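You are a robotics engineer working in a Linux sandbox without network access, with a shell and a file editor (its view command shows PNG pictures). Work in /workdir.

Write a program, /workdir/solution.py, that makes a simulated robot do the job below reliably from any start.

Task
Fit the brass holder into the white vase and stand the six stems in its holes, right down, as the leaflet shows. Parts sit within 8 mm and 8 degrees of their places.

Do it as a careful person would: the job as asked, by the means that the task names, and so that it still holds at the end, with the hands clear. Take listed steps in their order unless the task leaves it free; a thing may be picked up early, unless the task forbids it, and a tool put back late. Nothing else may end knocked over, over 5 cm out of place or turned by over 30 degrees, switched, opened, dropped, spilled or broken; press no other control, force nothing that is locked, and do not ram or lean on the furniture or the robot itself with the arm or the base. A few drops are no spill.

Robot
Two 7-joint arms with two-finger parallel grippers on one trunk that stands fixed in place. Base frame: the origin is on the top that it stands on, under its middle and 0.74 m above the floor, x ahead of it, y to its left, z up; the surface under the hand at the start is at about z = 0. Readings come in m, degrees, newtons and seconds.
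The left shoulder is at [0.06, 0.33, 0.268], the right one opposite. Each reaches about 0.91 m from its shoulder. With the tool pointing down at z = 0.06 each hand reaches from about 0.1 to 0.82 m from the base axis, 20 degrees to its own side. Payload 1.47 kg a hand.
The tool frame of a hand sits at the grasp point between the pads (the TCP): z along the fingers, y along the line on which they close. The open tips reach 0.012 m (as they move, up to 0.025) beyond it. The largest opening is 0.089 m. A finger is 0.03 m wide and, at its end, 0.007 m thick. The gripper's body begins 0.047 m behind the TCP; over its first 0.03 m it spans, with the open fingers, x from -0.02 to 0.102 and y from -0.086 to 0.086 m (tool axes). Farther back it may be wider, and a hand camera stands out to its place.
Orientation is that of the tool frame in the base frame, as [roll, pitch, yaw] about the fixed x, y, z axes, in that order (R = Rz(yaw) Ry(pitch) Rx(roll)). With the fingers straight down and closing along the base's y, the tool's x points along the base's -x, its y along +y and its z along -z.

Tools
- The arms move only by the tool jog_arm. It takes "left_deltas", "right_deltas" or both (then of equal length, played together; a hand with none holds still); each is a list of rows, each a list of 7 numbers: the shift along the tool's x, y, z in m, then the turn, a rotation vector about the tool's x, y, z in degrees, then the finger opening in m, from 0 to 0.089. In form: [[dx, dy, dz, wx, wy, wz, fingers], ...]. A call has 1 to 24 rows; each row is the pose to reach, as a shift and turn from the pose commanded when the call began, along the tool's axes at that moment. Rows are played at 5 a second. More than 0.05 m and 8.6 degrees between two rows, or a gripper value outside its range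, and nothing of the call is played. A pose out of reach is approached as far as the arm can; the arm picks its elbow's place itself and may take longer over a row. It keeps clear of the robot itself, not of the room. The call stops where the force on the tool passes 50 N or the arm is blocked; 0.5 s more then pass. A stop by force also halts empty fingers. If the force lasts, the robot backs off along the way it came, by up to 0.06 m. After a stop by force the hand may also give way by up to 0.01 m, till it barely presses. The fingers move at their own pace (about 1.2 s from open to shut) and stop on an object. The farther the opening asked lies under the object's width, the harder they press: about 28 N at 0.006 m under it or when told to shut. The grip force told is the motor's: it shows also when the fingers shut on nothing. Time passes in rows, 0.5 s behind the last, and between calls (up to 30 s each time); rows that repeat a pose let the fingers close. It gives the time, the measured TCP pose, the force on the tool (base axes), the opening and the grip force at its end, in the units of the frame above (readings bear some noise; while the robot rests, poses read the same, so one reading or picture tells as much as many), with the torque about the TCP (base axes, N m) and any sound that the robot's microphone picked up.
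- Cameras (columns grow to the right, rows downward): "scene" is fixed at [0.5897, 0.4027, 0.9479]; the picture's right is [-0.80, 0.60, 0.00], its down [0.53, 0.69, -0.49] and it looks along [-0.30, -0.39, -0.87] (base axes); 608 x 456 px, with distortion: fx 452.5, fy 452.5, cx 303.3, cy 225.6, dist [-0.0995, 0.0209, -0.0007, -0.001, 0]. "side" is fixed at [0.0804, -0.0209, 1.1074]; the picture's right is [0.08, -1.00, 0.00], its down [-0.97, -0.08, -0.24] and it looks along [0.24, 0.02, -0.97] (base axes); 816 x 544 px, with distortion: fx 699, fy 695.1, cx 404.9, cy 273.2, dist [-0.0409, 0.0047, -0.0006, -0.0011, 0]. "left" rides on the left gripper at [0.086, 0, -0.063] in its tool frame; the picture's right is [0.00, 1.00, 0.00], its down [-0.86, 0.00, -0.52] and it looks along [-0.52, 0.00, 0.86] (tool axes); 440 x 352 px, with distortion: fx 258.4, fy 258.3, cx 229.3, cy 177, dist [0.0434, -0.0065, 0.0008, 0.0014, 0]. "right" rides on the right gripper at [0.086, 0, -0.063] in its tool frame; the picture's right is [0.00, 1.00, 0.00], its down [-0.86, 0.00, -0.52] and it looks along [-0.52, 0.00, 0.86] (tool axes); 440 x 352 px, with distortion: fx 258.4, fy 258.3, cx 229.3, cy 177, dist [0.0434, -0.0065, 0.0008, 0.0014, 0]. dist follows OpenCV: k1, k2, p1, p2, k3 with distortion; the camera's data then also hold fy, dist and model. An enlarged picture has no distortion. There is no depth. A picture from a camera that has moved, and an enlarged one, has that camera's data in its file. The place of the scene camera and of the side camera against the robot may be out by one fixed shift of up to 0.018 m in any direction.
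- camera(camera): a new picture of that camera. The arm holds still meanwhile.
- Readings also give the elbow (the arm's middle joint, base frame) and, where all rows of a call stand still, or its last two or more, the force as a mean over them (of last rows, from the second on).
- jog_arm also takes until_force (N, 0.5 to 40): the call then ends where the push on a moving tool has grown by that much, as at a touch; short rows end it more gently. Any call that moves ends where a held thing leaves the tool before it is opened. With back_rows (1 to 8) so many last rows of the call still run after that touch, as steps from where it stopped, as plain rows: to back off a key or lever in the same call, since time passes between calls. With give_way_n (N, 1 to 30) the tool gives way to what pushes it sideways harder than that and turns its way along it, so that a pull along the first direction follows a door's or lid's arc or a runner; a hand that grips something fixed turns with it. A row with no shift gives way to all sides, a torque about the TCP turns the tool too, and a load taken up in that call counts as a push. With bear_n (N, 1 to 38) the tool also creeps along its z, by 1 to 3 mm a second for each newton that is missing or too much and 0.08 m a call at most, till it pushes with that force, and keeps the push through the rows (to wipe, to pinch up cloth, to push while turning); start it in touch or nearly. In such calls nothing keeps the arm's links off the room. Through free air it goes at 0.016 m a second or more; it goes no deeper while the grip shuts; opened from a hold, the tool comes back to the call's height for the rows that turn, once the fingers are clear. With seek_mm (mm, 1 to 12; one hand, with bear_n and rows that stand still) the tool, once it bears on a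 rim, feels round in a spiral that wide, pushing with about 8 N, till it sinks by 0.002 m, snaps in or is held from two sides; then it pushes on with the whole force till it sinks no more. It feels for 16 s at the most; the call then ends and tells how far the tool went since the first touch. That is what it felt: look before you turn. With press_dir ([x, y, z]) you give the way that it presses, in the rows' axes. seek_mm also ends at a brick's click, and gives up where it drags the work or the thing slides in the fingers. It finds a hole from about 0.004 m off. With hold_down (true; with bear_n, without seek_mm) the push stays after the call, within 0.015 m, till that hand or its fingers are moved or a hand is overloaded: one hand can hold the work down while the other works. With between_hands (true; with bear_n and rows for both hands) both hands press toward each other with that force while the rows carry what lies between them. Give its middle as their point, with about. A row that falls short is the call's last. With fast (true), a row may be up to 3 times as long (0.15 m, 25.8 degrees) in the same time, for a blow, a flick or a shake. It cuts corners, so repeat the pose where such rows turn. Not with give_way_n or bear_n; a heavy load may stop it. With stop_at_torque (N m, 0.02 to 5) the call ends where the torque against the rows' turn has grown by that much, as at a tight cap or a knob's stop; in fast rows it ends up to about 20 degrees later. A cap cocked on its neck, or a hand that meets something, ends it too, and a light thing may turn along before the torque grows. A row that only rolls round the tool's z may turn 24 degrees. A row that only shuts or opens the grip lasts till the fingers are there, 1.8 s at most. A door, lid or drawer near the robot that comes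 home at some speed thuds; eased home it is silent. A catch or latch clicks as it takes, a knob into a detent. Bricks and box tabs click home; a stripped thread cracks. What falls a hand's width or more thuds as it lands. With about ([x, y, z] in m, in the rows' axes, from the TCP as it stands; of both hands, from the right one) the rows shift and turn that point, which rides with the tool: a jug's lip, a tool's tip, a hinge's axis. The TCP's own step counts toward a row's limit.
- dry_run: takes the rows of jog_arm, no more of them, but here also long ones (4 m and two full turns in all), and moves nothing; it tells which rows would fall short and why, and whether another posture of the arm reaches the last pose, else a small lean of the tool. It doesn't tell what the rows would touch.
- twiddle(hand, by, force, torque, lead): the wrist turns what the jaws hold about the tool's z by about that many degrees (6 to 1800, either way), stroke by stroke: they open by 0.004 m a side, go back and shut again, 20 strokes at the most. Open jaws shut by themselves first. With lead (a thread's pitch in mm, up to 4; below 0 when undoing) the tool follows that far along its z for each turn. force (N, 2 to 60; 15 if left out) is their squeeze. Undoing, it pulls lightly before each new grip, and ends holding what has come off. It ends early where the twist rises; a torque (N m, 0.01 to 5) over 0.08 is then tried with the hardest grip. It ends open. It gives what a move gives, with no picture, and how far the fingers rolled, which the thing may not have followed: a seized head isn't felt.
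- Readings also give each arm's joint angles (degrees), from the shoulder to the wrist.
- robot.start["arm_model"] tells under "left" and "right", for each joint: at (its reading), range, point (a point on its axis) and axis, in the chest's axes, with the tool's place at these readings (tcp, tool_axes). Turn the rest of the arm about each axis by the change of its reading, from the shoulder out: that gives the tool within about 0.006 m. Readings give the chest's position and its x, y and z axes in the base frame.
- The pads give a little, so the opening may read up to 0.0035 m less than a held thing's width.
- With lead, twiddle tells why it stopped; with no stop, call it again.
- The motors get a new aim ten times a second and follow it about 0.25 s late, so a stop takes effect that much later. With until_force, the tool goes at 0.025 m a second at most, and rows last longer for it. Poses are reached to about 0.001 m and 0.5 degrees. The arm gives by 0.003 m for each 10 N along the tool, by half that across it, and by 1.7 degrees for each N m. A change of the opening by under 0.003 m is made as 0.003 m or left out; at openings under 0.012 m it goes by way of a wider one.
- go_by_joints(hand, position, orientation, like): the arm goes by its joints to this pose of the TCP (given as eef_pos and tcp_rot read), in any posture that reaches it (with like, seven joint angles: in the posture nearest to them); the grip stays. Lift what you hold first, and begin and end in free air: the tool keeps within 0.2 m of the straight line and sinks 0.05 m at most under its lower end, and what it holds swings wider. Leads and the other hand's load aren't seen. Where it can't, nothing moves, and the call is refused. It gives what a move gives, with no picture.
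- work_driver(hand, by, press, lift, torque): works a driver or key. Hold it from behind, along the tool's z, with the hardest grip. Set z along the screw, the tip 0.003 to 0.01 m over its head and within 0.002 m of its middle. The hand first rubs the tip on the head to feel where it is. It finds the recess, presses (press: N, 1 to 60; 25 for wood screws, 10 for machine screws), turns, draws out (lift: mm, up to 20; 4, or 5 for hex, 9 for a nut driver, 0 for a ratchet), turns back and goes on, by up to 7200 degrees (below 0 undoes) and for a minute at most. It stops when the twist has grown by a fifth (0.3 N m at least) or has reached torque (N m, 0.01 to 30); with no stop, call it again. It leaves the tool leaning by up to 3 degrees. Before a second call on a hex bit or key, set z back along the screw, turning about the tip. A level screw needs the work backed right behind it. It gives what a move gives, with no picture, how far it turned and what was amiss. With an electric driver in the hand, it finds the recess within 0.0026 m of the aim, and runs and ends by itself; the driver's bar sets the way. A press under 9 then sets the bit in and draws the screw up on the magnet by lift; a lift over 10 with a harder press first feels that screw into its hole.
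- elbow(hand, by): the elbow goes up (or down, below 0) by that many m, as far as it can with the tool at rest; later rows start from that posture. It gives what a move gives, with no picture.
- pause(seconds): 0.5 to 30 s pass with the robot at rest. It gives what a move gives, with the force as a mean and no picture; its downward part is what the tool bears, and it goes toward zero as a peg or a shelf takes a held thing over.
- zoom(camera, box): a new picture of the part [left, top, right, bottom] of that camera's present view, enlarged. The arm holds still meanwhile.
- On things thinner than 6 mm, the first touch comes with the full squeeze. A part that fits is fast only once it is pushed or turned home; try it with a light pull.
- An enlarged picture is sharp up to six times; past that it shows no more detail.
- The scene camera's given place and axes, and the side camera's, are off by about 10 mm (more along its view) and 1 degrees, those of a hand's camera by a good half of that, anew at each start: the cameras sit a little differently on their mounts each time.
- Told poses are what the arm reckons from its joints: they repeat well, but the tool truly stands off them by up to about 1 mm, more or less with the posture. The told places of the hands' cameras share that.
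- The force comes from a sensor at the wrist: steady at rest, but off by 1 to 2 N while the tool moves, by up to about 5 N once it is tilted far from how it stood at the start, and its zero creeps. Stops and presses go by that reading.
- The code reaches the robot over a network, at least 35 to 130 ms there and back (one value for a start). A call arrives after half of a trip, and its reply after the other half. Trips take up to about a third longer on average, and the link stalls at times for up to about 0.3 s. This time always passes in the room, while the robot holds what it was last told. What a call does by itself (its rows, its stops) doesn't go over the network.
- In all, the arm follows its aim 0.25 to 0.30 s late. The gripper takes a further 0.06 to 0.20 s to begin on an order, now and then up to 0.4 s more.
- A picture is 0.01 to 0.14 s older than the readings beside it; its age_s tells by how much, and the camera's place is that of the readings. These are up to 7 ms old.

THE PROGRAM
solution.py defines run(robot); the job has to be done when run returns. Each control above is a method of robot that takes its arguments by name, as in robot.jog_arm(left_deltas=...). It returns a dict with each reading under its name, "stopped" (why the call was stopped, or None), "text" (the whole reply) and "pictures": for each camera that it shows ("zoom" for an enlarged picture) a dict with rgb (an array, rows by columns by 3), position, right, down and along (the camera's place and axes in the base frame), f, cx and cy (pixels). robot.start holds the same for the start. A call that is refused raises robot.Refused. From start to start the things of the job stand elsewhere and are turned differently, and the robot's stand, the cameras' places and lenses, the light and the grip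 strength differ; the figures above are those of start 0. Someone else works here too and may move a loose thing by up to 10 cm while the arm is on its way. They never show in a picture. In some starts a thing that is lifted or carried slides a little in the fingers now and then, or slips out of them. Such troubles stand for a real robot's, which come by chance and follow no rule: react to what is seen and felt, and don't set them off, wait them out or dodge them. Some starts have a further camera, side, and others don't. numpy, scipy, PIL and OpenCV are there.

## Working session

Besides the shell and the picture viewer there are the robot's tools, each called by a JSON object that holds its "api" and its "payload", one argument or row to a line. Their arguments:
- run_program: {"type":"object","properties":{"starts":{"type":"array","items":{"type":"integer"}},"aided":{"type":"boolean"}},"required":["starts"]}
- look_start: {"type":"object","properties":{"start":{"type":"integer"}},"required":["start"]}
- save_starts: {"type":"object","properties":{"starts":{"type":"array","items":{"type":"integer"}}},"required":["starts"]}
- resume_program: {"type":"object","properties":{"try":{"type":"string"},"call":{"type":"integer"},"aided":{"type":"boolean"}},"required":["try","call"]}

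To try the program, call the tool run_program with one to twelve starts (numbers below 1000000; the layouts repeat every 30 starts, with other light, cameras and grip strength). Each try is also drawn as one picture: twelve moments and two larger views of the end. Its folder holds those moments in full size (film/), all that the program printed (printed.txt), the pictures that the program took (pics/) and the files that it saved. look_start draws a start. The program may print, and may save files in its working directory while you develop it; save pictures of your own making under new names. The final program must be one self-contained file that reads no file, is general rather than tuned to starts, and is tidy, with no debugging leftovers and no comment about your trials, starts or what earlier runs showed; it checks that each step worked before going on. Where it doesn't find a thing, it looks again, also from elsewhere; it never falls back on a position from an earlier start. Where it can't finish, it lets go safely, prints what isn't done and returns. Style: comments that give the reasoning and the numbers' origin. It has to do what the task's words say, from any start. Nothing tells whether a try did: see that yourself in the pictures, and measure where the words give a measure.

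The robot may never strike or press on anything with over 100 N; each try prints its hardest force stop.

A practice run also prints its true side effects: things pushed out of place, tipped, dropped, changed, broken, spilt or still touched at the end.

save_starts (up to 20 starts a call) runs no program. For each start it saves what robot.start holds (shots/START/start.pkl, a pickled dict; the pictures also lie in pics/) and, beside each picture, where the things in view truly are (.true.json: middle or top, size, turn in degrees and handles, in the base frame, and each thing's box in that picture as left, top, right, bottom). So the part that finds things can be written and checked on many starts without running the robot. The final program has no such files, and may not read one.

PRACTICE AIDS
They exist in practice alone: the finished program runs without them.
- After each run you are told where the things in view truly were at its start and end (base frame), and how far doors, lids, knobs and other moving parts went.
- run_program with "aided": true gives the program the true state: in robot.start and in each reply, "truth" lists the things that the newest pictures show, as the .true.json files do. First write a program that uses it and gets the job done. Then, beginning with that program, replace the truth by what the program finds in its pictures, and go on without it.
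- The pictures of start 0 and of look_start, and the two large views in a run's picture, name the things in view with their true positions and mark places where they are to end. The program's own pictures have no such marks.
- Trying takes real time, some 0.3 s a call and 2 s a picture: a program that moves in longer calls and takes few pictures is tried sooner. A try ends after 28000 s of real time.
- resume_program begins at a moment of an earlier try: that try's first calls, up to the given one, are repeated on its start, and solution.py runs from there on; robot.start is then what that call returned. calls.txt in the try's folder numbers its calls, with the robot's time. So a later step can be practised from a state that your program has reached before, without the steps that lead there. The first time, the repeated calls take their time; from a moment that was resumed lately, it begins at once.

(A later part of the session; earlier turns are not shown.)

```bash
cd /workdir; R=runs/008_start1; grep -v '^left_\|^right_' $R/printed.txt | grep -B3 -A1 'DEPTH\|sank\|chest axes' | cut -c1-230; grep -h "^{" $R/printed.txt | sed "s/'size[^]]*\], //g; s/'foot[^]]*\]//g" | cut -c1-200; grep swing $R/printed.txt | head -20
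```

```text
right joints allow a turn about the tool's z of: [150.0, -200.0]
the right tool went since the first touch: [-0.0047, -0.0011, -0.0013]
chest position: [0.0, -0.0001, 0.268]
chest axes: [[1.0, 0.0, 0.0001], [0.0, 1.0, -0.0001], [-0.0001, 0.0001, 1.0]]
right jog t 36.4 [ 0.4323 -0.192   0.1089] err [-0.2  0.1  0. ] f [ 0.  -0.3 -0.2] m [ 0.04  0.01 -0.01] op 0.0751 None
--
right swing t 54.2 [ 95.  25. -52. 104. -18.  93. -40.] dq [-3.1 -1.5  3.8 -0.1 -1.4  0.5  1.4] None
right jog t 55.7 [ 0.4071 -0.1811  0.1985] err [-1.   0.4 -0.6] f [ 0.  -0.2  0.2] m [ 0.09 -0.03  0.  ] op 0.0043 None
right jog t 59.4 [ 0.4135 -0.1816  0.1522] err [-1.2  0.3 10.8] f [-0.5  0.1  1.4] m [0.05 0.   0.01] op 0.0043 stopped in row 14 (right hand): the force on the tool changed by as much as was asked; the commanded pose now lies on 
DEPTH long 2 [ 0.0005  0.0002 -0.0392]
right jog t 60.7 [ 0.4136 -0.1816  0.1522] err [0.1 0.  0. ] f [-0.5  0.1  0.1] m [ 0.03 -0.07  0.06] op 0.022 None
--
left swing t 84.4 [-86. -29. 112. 113.  87.  69.  76.] dq [ 0.8 -1.2 -1.4 -0.2  0.6  1.2  0. ] None
left jog t 85.9 [ 0.4569 -0.1828  0.1987] err [ 0.2 -0.1 -0.4] f [-0.2  0.   0. ] m [0.02 0.   0.03] op 0.0043 None
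left jog t 89.6 [ 0.4513 -0.1824  0.1519] err [ 1.2  0.  10.5] f [-0.2 -0.5  1.2] m [-0.04  0.01  0.04] op 0.0043 stopped in row 14 (left hand): the force on the tool changed by as much as was asked; the commanded pose now lies on
DEPTH long 3 [ 0.0002  0.     -0.0395]
left jog t 90.9 [ 0.4512 -0.1824  0.1519] err [-0.1  0.   0. ] f [-0.2  0.1  0.2] m [0.02 0.   0.03] op 0.022 None
--
left swing t 112.2 [-12.  38.  53.  99.  31.  46. 109.] dq [ 1.4 -0.9 -1.9 -0.2  1.6  0.5 -0.7] None
left jog t 113.8 [ 0.5045 -0.1847  0.1941] err [-0.4 -0.4  0.2] f [-0.1 -0.4  0. ] m [0.06 0.01 0.01] op 0.0043 None
left jog t 117.7 [ 0.4884 -0.1841  0.1475] err [ 2.9 -0.4  8.2] f [ 0.5 -0.8  0.8] m [0.   0.02 0.01] op 0.0043 stopped in row 15 (left hand): the force on the tool changed by as much as was asked; the commanded pose now lies on t
DEPTH flower 4 [-0.0002  0.     -0.0413]
left jog t 119.4 [ 0.4884 -0.1841  0.1475] err [0. 0. 0.] f [-0.1 -0.1  0.3] m [0.06 0.02 0.01] op 0.022 None
--
left swing t 134.4 [-28. -26.  77. 138. 107.  39.  49.] dq [ 1.4  2.7 -0.6 -0.3 -1.  -2.6 -0.5] None
left jog t 135.9 [ 0.3585 -0.1796  0.1944] err [-0.2 -0.3  0.5] f [-0.2 -0.2  0.1] m [0.02 0.   0.02] op 0.0043 None
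left jog t 139.8 [ 0.376  -0.18    0.1469] err [-2.1 -0.   7.6] f [ 0.4 -0.4  0.7] m [-0.01 -0.02 -0.01] op 0.0043 stopped in row 15 (left hand): the force on the tool changed by as much as was asked; the commanded pose now lies o
DEPTH flower 1 [ 0.0002 -0.0006 -0.0421]
left jog t 141.1 [ 0.3758 -0.1799  0.1466] err [-0.2  0.1 -0.3] f [-0.1 -0.2  0.2] m [0.04 0.01 0.02] op 0.022 None
{'name': 'white vase', 'centre': [0.432, -0.192, 0.043], 'yaw': -2.0, 'tilt': 0, } {'name': 'brass stem holder', 'centre': [0.432, -0.192, 0.076], 'yaw': -3.0, 'tilt': 0, }
{'name': 'white vase', 'centre': [0.432, -0.192, 0.043], 'yaw': -2.0, 'tilt': 0, } {'name': 'brass stem holder', 'centre': [0.432, -0.192, 0.076], 'yaw': -3.0, 'tilt': 0, }
{'name': 'white vase', 'centre': [0.432, -0.192, 0.043], 'yaw': -2.0, 'tilt': 0, } {'name': 'brass stem holder', 'centre': [0.432, -0.191, 0.076], 'yaw': -2.0, 'tilt': 0, }
{'name': 'white vase', 'centre': [0.432, -0.192, 0.043], 'yaw': -2.0, 'tilt': 0, } {'name': 'brass stem holder', 'centre': [0.432, -0.191, 0.076], 'yaw': -2.0, 'tilt': 0, }
{'name': 'white vase', 'centre': [0.432, -0.192, 0.043], 'yaw': -2.0, 'tilt': 0, } {'name': 'brass stem holder', 'centre': [0.431, -0.191, 0.076], 'yaw': -2.0, 'tilt': 0, }
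{'name': 'white vase', 'centre': [0.432, -0.192, 0.043], 'yaw': -2.0, 'tilt': 0, } {'name': 'brass stem holder', 'centre': [0.433, -0.192, 0.076], 'yaw': -2.0, 'tilt': 0, }
left swing t 2.9 [ -45.  -25.    0.  120.    0.   85. -120.] dq [ 2.8  0.2 -2.1 -0.2 -0.9  0.3  0.9] None
right swing t 5.9 [ 33. -47. -64. 143. -45.  69. -32.] dq [-1.8  2.2  0.9  0.3  2.  -1.5 -1.5] None
right swing t 13.6 [ 52. -13. -30. 134.  -8.  58.  28.] dq [-1.6  0.2  1.7  0.1  0.5 -0.  -0.1] None
right swing t 42.1 [ 71. -23. -58. 135. -13.  71. -60.] dq [-2.7  1.8  2.2 -0.1  1.6 -0.1 -1.6] None
right swing t 44.6 [  96.  -34.  -92.  133.  -19.   87. -149.] dq [-0.5 -1.7  0.6  0.2 -1.1  0.3  1.1] None
right swing t 54.2 [ 95.  25. -52. 104. -18.  93. -40.] dq [-3.1 -1.5  3.8 -0.1 -1.4  0.5  1.4] None
right swing t 63.4 [ 61.  21. -23.  98. -13.  77. -20.] dq [-1.7 -0.1  2.  -0.3 -0.8  0.3  0.6] None
right swing t 66.1 [  7.  -2. -10. 109.  -7.  81. -28.] dq [ 8.8  0.  -8.7 -0.  -0.1 -0.  -0.1] None
right swing t 68.2 [-45. -25.   0. 120.   0.  85. -36.] dq [-0.2  0.   0.1  0.   0.2  0.1 -0.1] None
left swing t 72.0 [ -76.   31.   64.  123.    7.   90. -141.] dq [ 0.  -0.1  0.1 -0.   0.   0.   0.1] None
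left swing t 73.5 [ -88.   43.   95.  140.  -20.   85. -134.] dq [ 0.4  2.2  0.2 -0.1 -1.5  0.8  1.6] None
left swing t 81.5 [-88.   8. 106. 126.  34.  78. -28.] dq [ 5.   3.2 -3.9  0.2 -2.4 -1.6  2. ] None
left swing t 84.4 [-86. -29. 112. 113.  87.  69.  76.] dq [ 0.8 -1.2 -1.4 -0.2  0.6  1.2  0. ] None
left swing t 96.1 [-69.  -5.  95. 123.  49.  72. -34.] dq [ 0.  -0.7 -0.2 -0.1  0.3  0.5 -0.2] None
left swing t 98.9 [ -49.   26.   76.  129.    2.   74. -136.] dq [-0.2  0.6  0.4 -0.  -0.5 -0.   0.6] None
left swing t 106.2 [-43.  28.  73. 121.  10.  69. -75.] dq [ 0.2 -0.3 -0.2 -0.   0.2 -0.1 -0.3] None
left swing t 108.2 [-32.  31.  66. 114.  17.  61. -14.] dq [ 0.4 -0.2 -0.5 -0.   0.5 -0.1 -0.5] None
left swing t 110.2 [-22.  34.  60. 106.  24.  54.  47.] dq [ 1.5 -1.5 -2.1 -0.   2.1  0.3 -1.2] None
left swing t 112.2 [-12.  38.  53.  99.  31.  46. 109.] dq [ 1.4 -0.9 -1.9 -0.2  1.6  0.5 -0.7] None
left swing t 123.5 [-51.  -0.  66. 124.  33.  66. 127.] dq [ 5.9 -0.  -5.9  0.2  0.2 -0.1 -0.3] None
```

View /workdir/runs/008_start1/film.png

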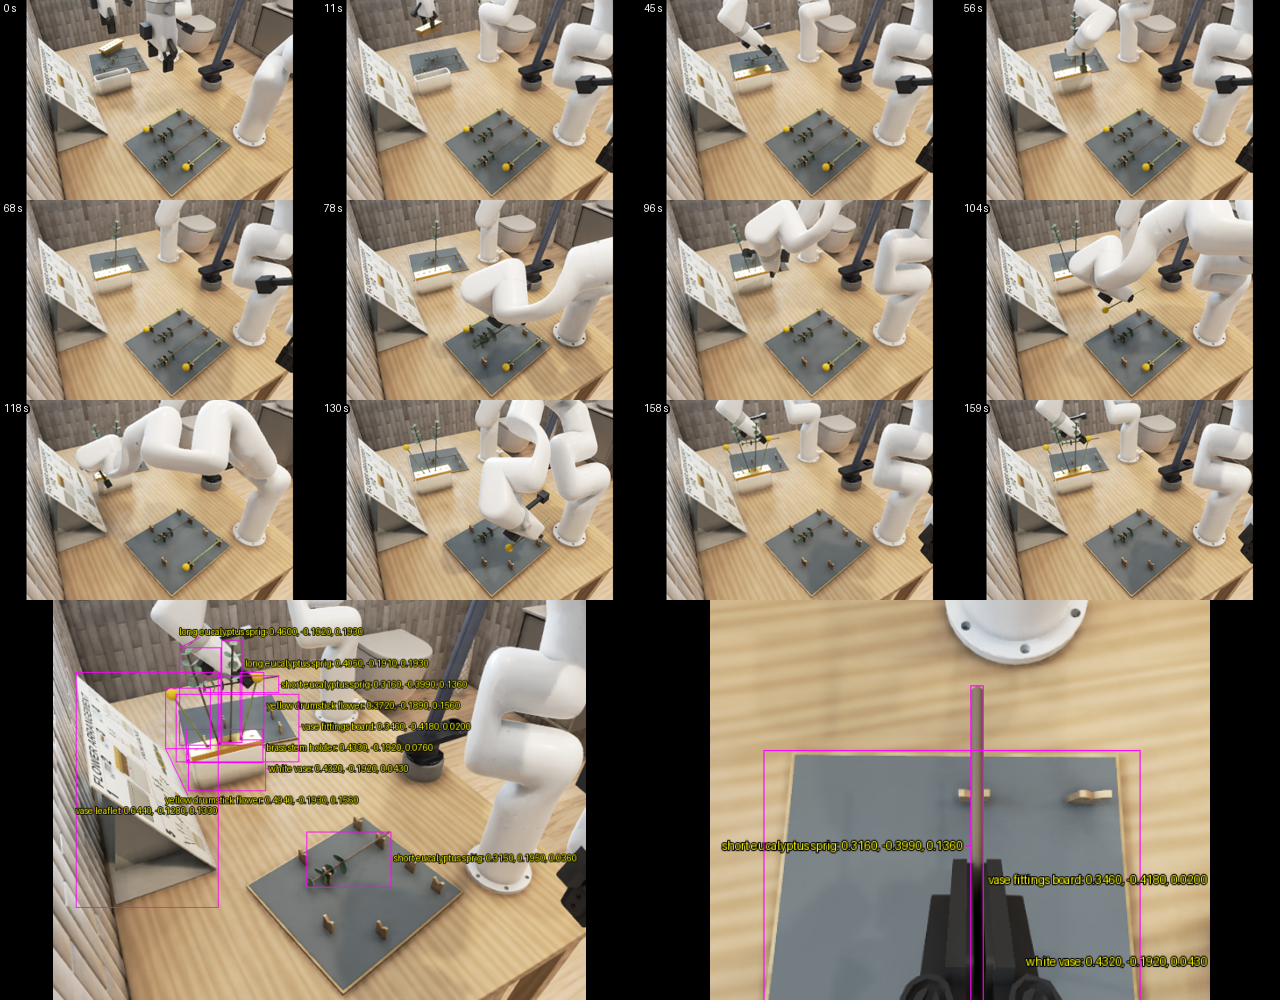

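```bash
cd /workdir && ls . src tmp runs && wc -l src/*.py && cat src/a_head.py src/b_motion.py
```

```text
.:
pics
runs
shots
solution.py
src
start0
tmp

runs:
002_start1
004_start0
005_start3
006_start0
007_start0
008_start1

src:
a_head.py
aided.py
b_motion.py
base.py
dev.py

tmp:
a.txt
b.txt
kin.py
leaf.py
m.py
m1.png
m2.png
mock.py
mont.py
o0.png
o3.png
o5.png
o6.png
overlay.py
summ.py
tri.py
   70 src/a_head.py
   75 src/aided.py
  260 src/b_motion.py
   41 src/base.py
   19 src/dev.py
  465 total
import cv2
import numpy as np
from scipy import ndimage
from scipy.optimize import least_squares
from scipy.spatial.transform import Rotation

UP = np.array([0.0, 0.0, 1.0])
OPEN = 0.089


class Trouble(Exception):
    """A step did not work; the text says what was seen or felt."""


# ---------------------------------------------------------------- geometry

def unit(v):
    v = np.asarray(v, float)
    return v / np.linalg.norm(v, axis=-1, keepdims=True)


def turn(axis, degrees):
    return Rotation.from_rotvec(unit(axis) * degrees, degrees=True).as_matrix()


def pose(position=(0, 0, 0), axes=np.eye(3)):
    T = np.eye(4)
    T[:3, :3], T[:3, 3] = axes, position
    return T


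def apply(T, points):
    return np.asarray(points, float) @ T[:3, :3].T + T[:3, 3]


def inverse(T):
    return pose(-T[:3, :3].T @ T[:3, 3], T[:3, :3].T)


def shifted(T, by):
    return pose(T[:3, 3] + by, T[:3, :3])


def nudged(T, six):
    """T after a small shift and turn (m, radians) along its own axes."""
    return T @ pose(six[:3], Rotation.from_rotvec(six[3:]).as_matrix())


def angle_between(A, B):
    return np.degrees(Rotation.from_matrix(A[:3, :3].T @ B[:3, :3]).magnitude())


def between(A, B, share):
    w = Rotation.from_matrix(A[:3, :3].T @ B[:3, :3]).as_rotvec()
    return pose(A[:3, 3] + share * (B[:3, 3] - A[:3, 3]),
                A[:3, :3] @ Rotation.from_rotvec(share * w).as_matrix())


def heading(degrees):
    return np.array([np.cos(np.radians(degrees)), np.sin(np.radians(degrees)), 0.0])


def beads(a, b, radius, count):
    """Balls (x, y, z, radius) along a line."""
    return np.c_[np.linspace(a, b, count), np.broadcast_to(radius, count)]


def carried(T, balls):
    return np.c_[apply(T, balls[:, :3]), balls[:, 3]]


# ------------------------------------------------------------------ motion

def hand_balls(opening):
    """The gripper as balls in the tool frame, from the data sheet and side views of it."""
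    half = opening / 2
    pairs = [(x, half + 0.005, z, 0.009) for x in (-0.008, 0.008) for z in (0.015, -0.004)]
    pairs += [(0, half + 0.011, -0.025, 0.016), (0, 0.038 + 0.75 * half, -0.045, 0.016),
              (0, 0.026, -0.074, 0.034), (0, 0.016, -0.115, 0.04)]
    singles = [(0, 0, -0.16, 0.05), (-0.038, 0, -0.103, 0.027),
               (0.09, 0, -0.077, 0.025), (0.058, 0, -0.105, 0.018)]
    return np.array(pairs + [(x, -y, z, r) for x, y, z, r in pairs] + singles)


class Chain:
    """One arm's joints (radians), for many postures at once."""

    def __init__(self, start, side):
        model = start["arm_model"][side]
        chest = pose(start["chest position"], np.array(start["chest axes"]).T)
        self.at = np.radians(model["at"])
        self.low, self.high = np.radians(model["range"]).T
        self.points = apply(chest, model["point"])
        self.axes = unit(np.array(model["axis"]) @ chest[:3, :3].T)
        self.cross = np.cross(np.eye(3), self.axes[:, None, :])
        self.tool = chest @ pose(model["tcp"], Rotation.from_matrix(np.array(model["tool_axes"]).T).as_matrix())

    def forward(self, q):
        """Tool poses, and a point and the direction of every joint's axis."""
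        q = np.atleast_2d(q)
        T = np.tile(np.eye(4), (len(q), 1, 1))
        points, axes = [], []
        for point, axis, K, a in zip(self.points, self.axes, self.cross, (q - self.at).T):
            points.append(T[:, :3, :3] @ point + T[:, :3, 3])
            axes.append(T[:, :3, :3] @ axis)
            step = np.tile(np.eye(4), (len(q), 1, 1))
            step[:, :3, :3] += np.sin(a)[:, None, None] * K + (1 - np.cos(a))[:, None, None] * (K @ K)
            step[:, :3, 3] = point - step[:, :3, :3] @ point
            T = T @ step
        return T @ self.tool, np.stack(points, 1), np.stack(axes, 1)

    def toward(self, q, goal, damping=1e-6):
        """The least joint motion toward a pose (as the robot jogs), the error and the Jacobian."""
        T, points, axes = self.forward(q)
        J = np.concatenate([np.cross(axes, T[:, None, :3, 3] - points), 0.3 * axes], 2).transpose(0, 2, 1)
        twist = Rotation.from_matrix(goal[:3, :3] @ T[:, :3, :3].transpose(0, 2, 1)).as_rotvec()
        error = np.c_[goal[:3, 3] - T[:, :3, 3], 0.3 * twist]
        Jt = J.transpose(0, 2, 1)
        return (Jt @ np.linalg.solve(J @ Jt + damping * np.eye(6), error[..., None]))[..., 0], error, J

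    def solve(self, goal, near, count, rng):
        """Postures that reach a pose, from seeds round `near` and all over the joints' ranges."""
        q = np.r_[[near], near + rng.normal(0, 0.7, (count // 2, 7)), rng.uniform(self.low, self.high, (count // 2, 7))]
        for i in range(45):
            q = np.clip(q, self.low + 0.12, self.high - 0.12)
            step, error, _ = self.toward(q, goal, 1e-3 if i < 35 else 1e-5)
            q = q + step / np.maximum(1, np.abs(step).max(1, keepdims=True) / 0.4)
        return q[np.linalg.norm(error, axis=1) < 3e-4]

    def links(self, q):
        """Tool poses, and balls that hold the upper arm (3), the forearm (5) and the wrist (3)."""
        T, points, axes = self.forward(q)
        wrist, z = points[:, 4], T[:, :3, 2]
        back = axes[:, 4] * np.sign(np.sum(axes[:, 4] * (points[:, 3] - wrist), 1, keepdims=True))
        centres = ([points[:, 1], (points[:, 1] + points[:, 2]) / 2, points[:, 3]]
                   + [wrist + back * d for d in (0.29, 0.22, 0.155, 0.10, 0.05)]
                   + [wrist, T[:, :3, 3] - 0.255 * z, T[:, :3, 3] - 0.205 * z])
        radii = [0.115, 0.105, 0.115, 0.09, 0.07, 0.07, 0.08, 0.085, 0.09, 0.06, 0.052]
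        return T, np.concatenate([np.stack(centres, 1), np.broadcast_to(radii, (len(T), 11))[..., None]], 2)


def gaps(a, b):
    """The least gap between two sets of balls, for each posture."""
    d = np.linalg.norm(a[..., :, None, :3] - b[..., None, :, :3], axis=-1)
    return (d - a[..., :, None, 3] - b[..., None, :, 3]).min((-1, -2))


class Room:
    """What the arms keep off: the table with its boards, the leaflet, the vase and its stems."""

    def __init__(self):
        self.leaflet = None
        self.boxes, self.stems = {}, {}
        # The camera mast and the arms' columns, from the start pictures.
        self.fixed = np.r_[beads((0, 0, 0.1), (-0.14, 0, 0.8), 0.04, 12), beads((0.05, 0, 0.07), (-0.05, 0, 0.07), 0.06, 3),
                           beads((0.06, 0.33, 0.04), (0.06, 0.33, 0.16), 0.075, 3),
                           beads((0.06, -0.33, 0.04), (0.06, -0.33, 0.16), 0.075, 3)]

    def clearance(self, balls, floor, skip=()):
        gap = np.minimum((balls[..., 2] - balls[..., 3]).min(-1) - floor, gaps(balls, self.fixed))
        for name, stem in self.stems.items():
            if name not in skip:
                gap = np.minimum(gap, gaps(balls, stem))
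        for name, (T, size) in self.boxes.items():
            if name not in skip:
                out = np.abs(apply(inverse(T), balls[..., :3])) - np.array(size) / 2
                gap = np.minimum(gap, (np.linalg.norm(np.maximum(out, 0), axis=-1) - balls[..., 3]).min(-1))
        if self.leaflet is not None:
            x, y, z = np.moveaxis(apply(inverse(self.leaflet), balls[..., :3]), -1, 0)
            # The leaflet is 0.42 m wide and 0.265 m high and leans back by 30 degrees; a wall stands behind it.
            sheet = np.maximum.reduce([-0.866 * x + 0.5 * z, np.abs(y) - 0.21, z - 0.265])
            gap = np.minimum(gap, (np.minimum(sheet, 0.2 - x) - balls[..., 3]).min(-1))
        return gap


class Arm:
    def __init__(self, robot, side, room):
        self.robot, self.side, self.room = robot, side, room
        self.chain = Chain(robot.start, side)
        self.rng = np.random.default_rng(0)
        self.other = None
        self.load = np.zeros((0, 4))
        self.grip = OPEN
        self.read(robot.start)
        self.aim = self.tool

    def read(self, reply):
        get = lambda name: np.array(reply[f"{self.side}_{name}"], float)
        self.tool = pose(get("eef_pos"), Rotation.from_euler("xyz", get("tcp_rot"), degrees=True).as_matrix())
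        self.joints = np.radians(get("joint angles"))
        self.force, self.moment, self.opening = get("contact_force"), get("moment"), float(get("opening"))
        self.reply = reply

    def balls(self):
        T, links = self.chain.links(self.joints)
        return np.r_[links[0], carried(T[0], np.r_[hand_balls(self.grip), self.load])]

    def clearance(self, q, close=None, load=None, grip=None):
        """The least gap to the room and the robot for each posture.

        At its work the hand may be next to the table and to the things named in `close`."""
        T, links = self.chain.links(q)
        hand = np.r_[hand_balls(self.grip if grip is None else grip), self.load if load is None else load]
        hand = np.concatenate([hand[:, :3] @ T[:, :3, :3].transpose(0, 2, 1) + T[:, None, :3, 3],
                               np.broadcast_to(hand[:, 3:], (len(T), len(hand), 1))], 2)
        # Stems on their rests reach up to 0.055 m.
        return np.minimum.reduce([
            self.room.clearance(links[:, 2:], 0.055),
            self.room.clearance(hand, 0.055) if close is None else self.room.clearance(hand, -1, close),
            gaps(np.concatenate([links, hand], 1), self.other.balls()),
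            gaps(hand, links[:, :7]) + 0.02, gaps(links[:, 7:], links[:, :2]) + 0.02])

    def postures(self, poses, near=None, close=None, load=None, grip=None, count=160):
        """Postures at the first pose from which the arm can jog through the others, best first, with their costs."""
        chain = self.chain
        near = self.joints if near is None else near
        first = q = chain.solve(poses[0], near, count, self.rng)
        if not len(q):
            return first, np.zeros(0)
        slack, ease, gap = (np.full(len(q), 9.0) for _ in range(3))
        for a, b in zip([poses[0]] + poses, poses):
            steps = 1 + int(max(np.linalg.norm(b[:3, 3] - a[:3, 3]) / 0.03, angle_between(a, b) / 8))
            for i in range(steps):
                for _ in range(2):
                    step, _, J = chain.toward(q, between(a, b, (i + 1) / steps))
                    q = q + np.clip(step, -0.5, 0.5)
                slack = np.minimum(slack, np.minimum(q - chain.low, chain.high - q).min(1))
                ease = np.minimum(ease, np.linalg.svd(J, compute_uv=False)[:, -1])
                gap = np.minimum(gap, self.clearance(q, close, load, grip))
        # Travel counts, and so does nearness to a joint's end, to a singular posture and to the room.
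        cost = (np.linalg.norm((first - near) * [1.3, 1.3, 1, 1, 0.6, 0.6, 0.4], axis=1)
                + 8 * np.maximum(0, 0.35 - slack) + 60 * np.maximum(0, 0.08 - ease) + 60 * np.maximum(0, 0.05 - gap)
                + 15 * np.maximum(0, 0.35 - chain.forward(first)[1][:, 3, 2]))
        DBG.append((len(q), [(np.degrees(first[i]).round().tolist(), round(slack[i], 2), round(ease[i], 3), round(gap[i], 3), why(self, [first[i], q[i]], close, load, grip)) for i in np.argsort(cost)[:1]]))
        order = [i for i in np.argsort(cost) if slack[i] > 0.08 and ease[i] > 0.025 and gap[i] > 0.005]
        return first[order], cost[order]

    def route(self, goal):
        """Via postures of a free path in joint space, or None."""
        ends = self.clearance(np.array([self.joints, goal]))

        def spare(a, b, gap_a, gap_b):
            """How much room is left on a leg; next to an end, as much as that end has will do."""
            reach = np.abs(b - a).max()
            s = np.linspace(0, 1, 3 + int(reach / 0.06))
            wanted = np.minimum.reduce([np.full(len(s), 0.035), gap_a - 0.004 + 0.06 * reach * s,
                                        gap_b - 0.004 + 0.06 * reach * (1 - s)])
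            return (self.clearance(a + s[:, None] * (b - a)) - wanted).min()

        if spare(self.joints, goal, *ends) >= 0:
            return [goal]
        for spread in (0.3, 0.6, 1.0):
            via = self.joints + self.rng.uniform(0, 1, (300, 1)) * (goal - self.joints) + self.rng.normal(0, spread, (300, 7))
            via = np.clip(via, self.chain.low + 0.2, self.chain.high - 0.2)
            via = via[self.clearance(via) > 0.05]
            length = np.linalg.norm(via - self.joints, axis=1) + np.linalg.norm(via - goal, axis=1)
            for q in via[np.argsort(length)[:40]]:
                if spare(self.joints, q, ends[0], 1) >= 0 and spare(q, goal, 1, ends[1]) >= 0:
                    return [q, goal]
        return None

    def swing(self, q, goal=None):
        """Go to a posture by the joints, in pieces short enough to stay on the planned line."""
        T, _, _ = self.chain.forward(between_joints := np.linspace(self.joints, q, 21))
        line = np.linspace(T[0, :3, 3], T[-1, :3, 3], 21)
        if np.abs(q - self.joints).max() > 2.0 or np.linalg.norm(T[:, :3, 3] - line, axis=1).max() > 0.1 \
                or T[:, 2, 3].min() < min(line[0, 2], line[-1, 2]) - 0.03:
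            self.swing(between_joints[10])
            return self.swing(q, goal)
        goal = T[-1] if goal is None else goal
        try:
            reply = self.robot.go_by_joints(
                hand=self.side, position=goal[:3, 3].tolist(), like=np.degrees(q).tolist(),
                orientation=Rotation.from_matrix(goal[:3, :3]).as_euler("xyz", degrees=True).tolist())
        except self.robot.Refused as why:
            raise Trouble(f"the {self.side} arm refused a move: {why}")
        self.read(reply)
        self.aim = goal
        log(self.side, "swing t", reply["t"], np.degrees(q).round(), "dq", np.degrees(self.joints - q).round(1), reply["stopped"])
        if np.linalg.norm(self.tool[:3, 3] - goal[:3, 3]) > 0.004 or angle_between(self.tool, goal) > 2:
            self.aim = self.tool
            raise Trouble(f"the {self.side} arm did not arrive: {reply['stopped']}")

    def travel(self, choices, close=None, load=None, grip=None):
        """Go to the start of the best of several lists of poses; tells which list that was."""
        found = []
        DBG.clear()
        for i, poses in enumerate(choices):
            qs, costs = self.postures(poses, close=close, load=load, grip=grip)
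            found += [(c, i, q) for c, q in zip(costs[:4], qs)]
        for cost, i, q in sorted(found, key=lambda f: f[0]):
            path = self.route(q)
            if path is not None:
                log(self.side, "travel choice", i, "cost", round(cost, 2), "legs", len(path))
                for via in path[:-1]:
                    self.swing(via)
                self.swing(q, choices[i][0])
                return i
        raise Trouble(f"the {self.side} arm has no free way")

    def park(self):
        """Stand with the hand up and turned away, out of the other arm's way."""
        q = np.radians([-45, -25, 0, 120, 0, 85, np.clip(np.degrees(self.joints[6]), -120, 120)])
        path = self.route(q) if np.abs(q - self.joints).max() > 0.1 else []
        if path is None:
            raise Trouble(f"the {self.side} arm has no free way back")
        for via in path:
            self.swing(via)

    def jog(self, goal=None, grip=None, step=0.03, rest=0, **options):
        """Move the tool along a straight line; tells why the move was stopped, or None."""
        goal = self.aim if goal is None else goal
        self.grip = self.grip if grip is None else grip
        count = 1 + int(max(np.linalg.norm(goal[:3, 3] - self.aim[:3, 3]) / step, angle_between(self.aim, goal) / 7))
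        way = [between(self.aim, goal, (i + 1) / count) for i in range(count)] + [goal] * rest
        for i in range(0, len(way), 24):
            steps = [inverse(self.aim) @ T for T in way[i:i + 24]]
            rows = [[*S[:3, 3].tolist(), *Rotation.from_matrix(S[:3, :3]).as_rotvec(degrees=True).tolist(), self.grip]
                    for S in steps]
            reply = self.robot.jog_arm(**{f"{self.side}_deltas": rows}, **options)
            self.read(reply)
            self.aim = way[i:i + 24][-1]
            short = np.linalg.norm(self.tool[:3, 3] - self.aim[:3, 3]) > 0.003 or angle_between(self.tool, self.aim) > 1.5
            log(self.side, "jog t", reply["t"], self.tool[:3, 3].round(4), "err", ((self.tool[:3, 3] - goal[:3, 3]) * 1000).round(1),
                "f", self.force, "m", self.moment, "op", self.opening, reply["stopped"])
            if reply["stopped"] or short or options.keys() & {"bear_n", "give_way_n"}:
                self.aim = self.tool
                return reply["stopped"] or ("fell short" if short else None)
        return None
```

```bash
cd /workdir && cat src/dev.py src/aided.py tmp/mock.py tmp/summ.py tmp/tri.py tmp/m.py
```

```text
np.set_printoptions(suppress=True, linewidth=200)
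def log(*a): print(*a)
DBG=[]
def why(arm, qs, close, load, grip):
    out = []
    for j, q in enumerate(qs):
        T, links = arm.chain.links(q); links = links[0]
        hand = carried(T[0], np.r_[hand_balls(arm.grip if grip is None else grip), arm.load if load is None else load])
        for pre, B in (('L', links), ('H', hand)):
            for i, b in enumerate(B):
                if pre == 'L' and i < 2: continue
                b = b[None]
                for n, t in list(arm.room.stems.items()) + [('fixed', arm.room.fixed), ('other', arm.other.balls())] + ([('self', links[:7] - [0, 0, 0, 0.02])] if pre == 'H' else []):
                    if pre == 'H' and close is not None and n in close: continue
                    out.append((round(float(gaps(b, t)), 3), j, pre + str(i), n))
                r = Room(); r.leaflet = arm.room.leaflet; r.boxes = {k: v for k, v in arm.room.boxes.items() if not (pre == 'H' and close and k in close)}; r.fixed = np.array([[9, 9, 9, 0.]])
                out.append((round(float(r.clearance(b, -1 if pre == 'H' and close is not None else 0.055)), 3), j, pre + str(i), 'leaf/floor'))
    return sorted(out, key=lambda o: o[0])[:4]

HOLES = [(-0.065, -32.5), (-0.039, -19.5), (-0.013, -6.5), (0.013, 6.5), (0.039, 19.5), (0.065, 32.5)]
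LENGTH = {"long": 0.269, "flower": 0.205, "short": 0.204}
LEAN, HOLD = 40.0, 0.085
def grasp_in_stem(hold=HOLD):
    c, s = np.cos(np.radians(LEAN)), np.sin(np.radians(LEAN))
    R = np.array([[s, 0, -c], [0, -1, 0], [-c, 0, -s]]).T
    return pose(np.array([0, 0, hold]) - 0.012 * R[:, 2], R)
def frame(origin, z, x):
    z = unit(z); y = unit(np.cross(z, x)); return pose(origin, np.column_stack([np.cross(y, z), y, z]))
def stem_balls(kind):
    n = LENGTH[kind]
    return np.r_[beads((0, 0, 0.005), (0, 0, n - 0.09), 0.004, 10), beads((0, 0, n - 0.075), (0, 0, n - 0.01), 0.019 if kind != 'flower' else 0.012, 4)]
def kind_of(n): return 'long' if 'long' in n else 'short' if 'short' in n else 'flower' if 'flower' in n else None
DOWN = np.diag([-1., 1, -1])
def park(arm):
    arm.park()
def truth(robot):
    return robot.camera(camera='scene')['truth']
def run(robot):
    room = Room(); L = Arm(robot, 'left', room); R = Arm(robot, 'right', room); L.other = R; R.other = L
    T0 = robot.start['truth']; get = lambda T, n: [t for t in T if n in t['name']][0]
    lf = get(T0, 'leaflet'); ax = heading(lf['yaw'] + 90)
    room.leaflet = frame(np.array([*lf['centre'][:2], 0]) - 0.0965 * ax, UP, ax)
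    def vase(T):
        v = get(T, 'white'); V = frame([*v['centre'][:2], 0], UP, heading(v['yaw']))
        room.boxes['vase'] = (shifted(V, 0.05 * UP), (0.168, 0.056, 0.1)); return V
    V = vase(T0)
    park(L)
    h = get(T0, 'holder'); H = frame([*h['centre'][:2], 0.055], UP, heading(h['yaw']))
    G = [H @ pose((0, 0, 0.011), turn(UP, y) @ DOWN) for y in (0, 180)]
    i = R.travel([[shifted(g, 0.1 * UP), g] for g in G], close=())
    R.jog(G[i], rest=1); R.jog(grip=0.0); R.jog(shifted(G[i], 0.12 * UP))
    R.load = beads((-0.06, 0, 0.035), (0.06, 0, 0.035), 0.035, 5)
    G = [V @ pose((0, 0, 0.099 + 0.011), turn(UP, y) @ DOWN) for y in (0, 180)]
    i = R.travel([[shifted(g, 0.09 * UP), g] for g in G], close=('vase',))
    R.jog(shifted(G[i], 0.036 * UP), rest=1)
    R.jog(rest=4, bear_n=12, seek_mm=3); log(R.reply['text'][-400:])
    R.jog(grip=0.075); R.load = np.zeros((0, 4)); R.jog(shifted(R.aim, 0.08 * UP))
    T = truth(robot); log(get(T, 'white'), get(T, 'holder'))
    todo = [t for t in T0 if kind_of(t['name'])]
    free = list(range(6)); last = R
    for kind, holes in [('long', (2, 3)), ('flower', (1, 4)), ('short', (0, 5))]:
        for t in sorted([t for t in todo if kind_of(t['name']) == kind], key=lambda t: t['centre'][1]):
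            arm = R if t['centre'][1] < -0.1 else L
            if last is not arm: park(last)
            last = arm
            d = heading(t['yaw'] + 90); S = frame(np.array(t['centre']) - d * LENGTH[kind] / 2, d, UP)
            g = S @ grasp_in_stem()
            arm.jog(grip=0.03)
            arm.travel([[shifted(g, 0.08 * UP), g]], close=())
            robot.camera(camera=arm.side)
            arm.jog(g, rest=1); robot.camera(camera=arm.side); arm.jog(grip=0.0); robot.camera(camera=arm.side)
            arm.jog(shifted(g, 0.1 * UP)); robot.camera(camera=arm.side)
            arm.load = carried(inverse(grasp_in_stem()), stem_balls(kind))
            T = truth(robot); V = vase(T); h = get(T, 'holder'); log(get(T, 'white'), h)
            if heading(h['yaw']) @ V[:3, 0] < 0: h['yaw'] += 180
            H = frame([*h['centre'][:2], 0.099], UP, heading(h['yaw']))
            ch = []; ids = []
            for k in holes:
                if k in free:
                    for side in (90, -90, 70, 110, -70, -110, 45, 135, -45, -135):
                        x, a = HOLES[k]; M = H @ frame((x, 0, 0), turn((0, 1, 0), a) @ UP, turn((0, 1, 0), a) @ heading(side))
                        at = lambda n, z: M @ pose((n, 0, z)) @ grasp_in_stem()
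                        ch.append([at(0.07, 0.03), at(0, 0.008), at(0, -0.04), at(0.07, -0.04)]); ids.append((k, M))
            i = arm.travel(ch, close=('vase',)); k, M = ids[i]; free.remove(k)
            robot.camera(camera=arm.side)
            arm.jog(ch[i][1], rest=1); robot.camera(camera=arm.side); robot.zoom(camera=arm.side, box=[156, 0, 302, 117])
            arm.jog(M @ pose((0, 0, -0.05)) @ grasp_in_stem(), step=0.004, until_force=4)
            log('DEPTH', kind, k, (inverse(M) @ arm.tool @ inverse(grasp_in_stem()))[:3, 3].round(4))
            robot.camera(camera=arm.side)
            arm.jog(grip=0.022); arm.load = np.zeros((0, 4)); arm.jog(shifted(arm.aim, 0.07 * M[:3, 0]))
            room.stems[k] = carried(M @ pose((0, 0, -0.035)), stem_balls(kind))
    park(last)
    for t in truth(robot): log(t)
import pickle,sys,time
src=''.join(open(f'src/{n}.py').read() for n in ['a_head','b_motion','dev','aided']); exec(src)
sys.path.insert(0,'tmp')
from summ import truth as TR
class Mock:
    class Refused(Exception): pass
    def __init__(s,i):
        s.start=pickle.load(open(f'shots/{i}/start.pkl','rb')); s.start['truth']=s.T=TR(i)
        s.c={k:Chain(s.start,k) for k in ['left','right']}; s.q={k:s.c[k].at.copy() for k in s.c}; s.n=0
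    def rep(s):
        r={'t':0,'stopped':None,'text':'','truth':s.T}
        for k in s.c:
            T=s.c[k].forward(s.q[k])[0][0]
            r.update({k+'_eef_pos':T[:3,3],k+'_tcp_rot':Rotation.from_matrix(T[:3,:3]).as_euler('xyz',degrees=True),k+'_joint angles':np.degrees(s.q[k]),k+'_contact_force':[0,0,0],k+'_moment':[0,0,0],k+'_opening':0})
        return r
    def camera(s,**k):
        v=[t for t in s.T if 'white' in t['name']][0]; T=[dict(t) for t in s.T]
        for t in T:
            if 'holder' in t['name']: t['centre']=v['centre']; t['yaw']=v['yaw']
        return {'truth':T}
    zoom=camera
    def go_by_joints(s,hand,position,orientation,like): s.q[hand]=np.radians(like); s.n+=1; return s.rep()
    def jog_arm(s,left_deltas=None,right_deltas=None,**kw):
        k='left' if left_deltas else 'right'; T=s.c[k].forward(s.q[k])[0][0]
        for r in left_deltas or right_deltas:
            g=T@pose(r[:3],Rotation.from_rotvec(r[3:6],degrees=True).as_matrix())
            for _ in range(4): s.q[k]=s.q[k]+s.c[k].toward(s.q[k],g)[0][0]
        return s.rep()
for i in map(int,sys.argv[1:]):
    out=[]
    def log(*a):
        if len(a)>1 and isinstance(a[1],str) and a[1]=='travel choice': out.append(f'{a[0][0]}{a[2]}:{a[4]:.1f}'+'*'*(a[6]-1))
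    t=time.time(); m=Mock(i)
    try: run(m); e='ok'
    except Trouble as x: e=str(x); [print('   ',str(d).replace('np.float64','')) for d in DBG]
    print(i,e,m.n,round(time.time()-t),' '.join(out),flush=True)
import json,pickle,glob
def truth(i):
    th={}
    for c in ['side','scene','left','right']:
        try: j=json.load(open(f'shots/{i}/pics/000_{c}.true.json'))
        except: continue
        for t in j['things']:
            th[(t['name'],tuple(t['centre']))]=t
    return list(th.values())
if __name__=='__main__':
  for i in range(30):
    s=pickle.load(open(f'shots/{i}/start.pkl','rb'))
    T=truth(i)
    o=f'{i:2d} '
    for n in ['white vase','brass stem holder','vase parts board','vase fittings board','vase leaflet']:
        for t in T:
            if t['name']==n: o+=f"{n.split()[-1][:4]} {t['centre'][0]:.3f} {t['centre'][1]:6.3f} {t['yaw']:4.0f}"+(f" t{t['tilt']}" if 'holder' in n else '')+' | '
    print(o,len(T), s['left_eef_pos'][2], s['right_eef_pos'][2])
import pickle,cv2,numpy as np,sys
# overlay a guess of the pole and the leaflet
sys.path.insert(0,'tmp')
from summ import truth
def proj(p,P):
    P=np.array(P,float)
    R=np.array([p['right'],p['down'],p['along']]); c=(P-p['position'])@R.T
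    K=np.array([[p['f'],0,p['cx']],[0,p.get('fy',p['f']),p['cy']],[0,0,1]])
    return cv2.projectPoints(c.reshape(-1,3),np.zeros(3),np.zeros(3),K,np.array(p.get('dist',np.zeros(5)),float))[0].reshape(P.shape[:-1]+(2,))
def ray(p,uv):
    K=np.array([[p['f'],0,p['cx']],[0,p.get('fy',p['f']),p['cy']],[0,0,1]])
    x=cv2.undistortPoints(np.array([[uv]],float),K,np.array(p.get('dist',np.zeros(5)),float))[0,0]
    return np.array([p['right'],p['down'],p['along']]).T@np.r_[x,1]
def hit(p,uv,ax,val):
    d=ray(p,uv); return p['position']+d*(val-p['position'][ax])/d[ax]
if __name__=='__main__':
    np.set_printoptions(precision=3,suppress=True)
    S=lambda i:pickle.load(open(f'shots/{i}/start.pkl','rb'))['pictures']
    p=S(6)['scene']
    for uv in [(392,297),(500,150),(505,125),(382,300),(370,278)]: print('6',hit(p,uv,1,0))
    p=S(1)['scene']
    for uv in [(433,155),(478,10),(422,195),(398,160),(470,143)]: print('1',hit(p,uv,1,0))
    p=S(3)['scene']
    for uv in [(212,170),(186,80),(225,200)]: print('3',hit(p,uv,1,0))
    p=S(3)['scene']; L=[t for t in truth(3) if 'leaflet' in t['name']][0]; print(L)
    print(hit(p,(362,374),2,0),hit(p,(452,425),2,0),hit(p,(480,338),2,0.265),hit(p,(530,182),2,0.265))
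    p=S(1)['scene']; L=[t for t in truth(1) if 'leaflet' in t['name']][0]; print(L)
    print(hit(p,(186,304),2,0),hit(p,(72,347),2,0),hit(p,(50,228),2,0.265),hit(p,(28,87),2,0.265))
import cv2,numpy as np,sys
out=sys.argv[1]; ncol=int(sys.argv[2]); W=int(sys.argv[3])
ims=[]
for f in sys.argv[4:]:
    im=cv2.imread(f); s=W/im.shape[1]; im=cv2.resize(im,None,fx=s,fy=s,interpolation=cv2.INTER_AREA if s<1 else cv2.INTER_CUBIC)
    cv2.putText(im,f.split('/')[-1][:-4],(3,14),0,0.5,(0,0,255),1)
    ims.append(im)
H=max(i.shape[0] for i in ims)
ims=[np.pad(i,((0,H-i.shape[0]),(0,max(0,W-i.shape[1])),(0,0)))[:,:W] for i in ims]
while len(ims)%ncol: ims.append(ims[0]*0)
cv2.imwrite(out,np.vstack([np.hstack(ims[i:i+ncol]) for i in range(0,len(ims),ncol)]))
```

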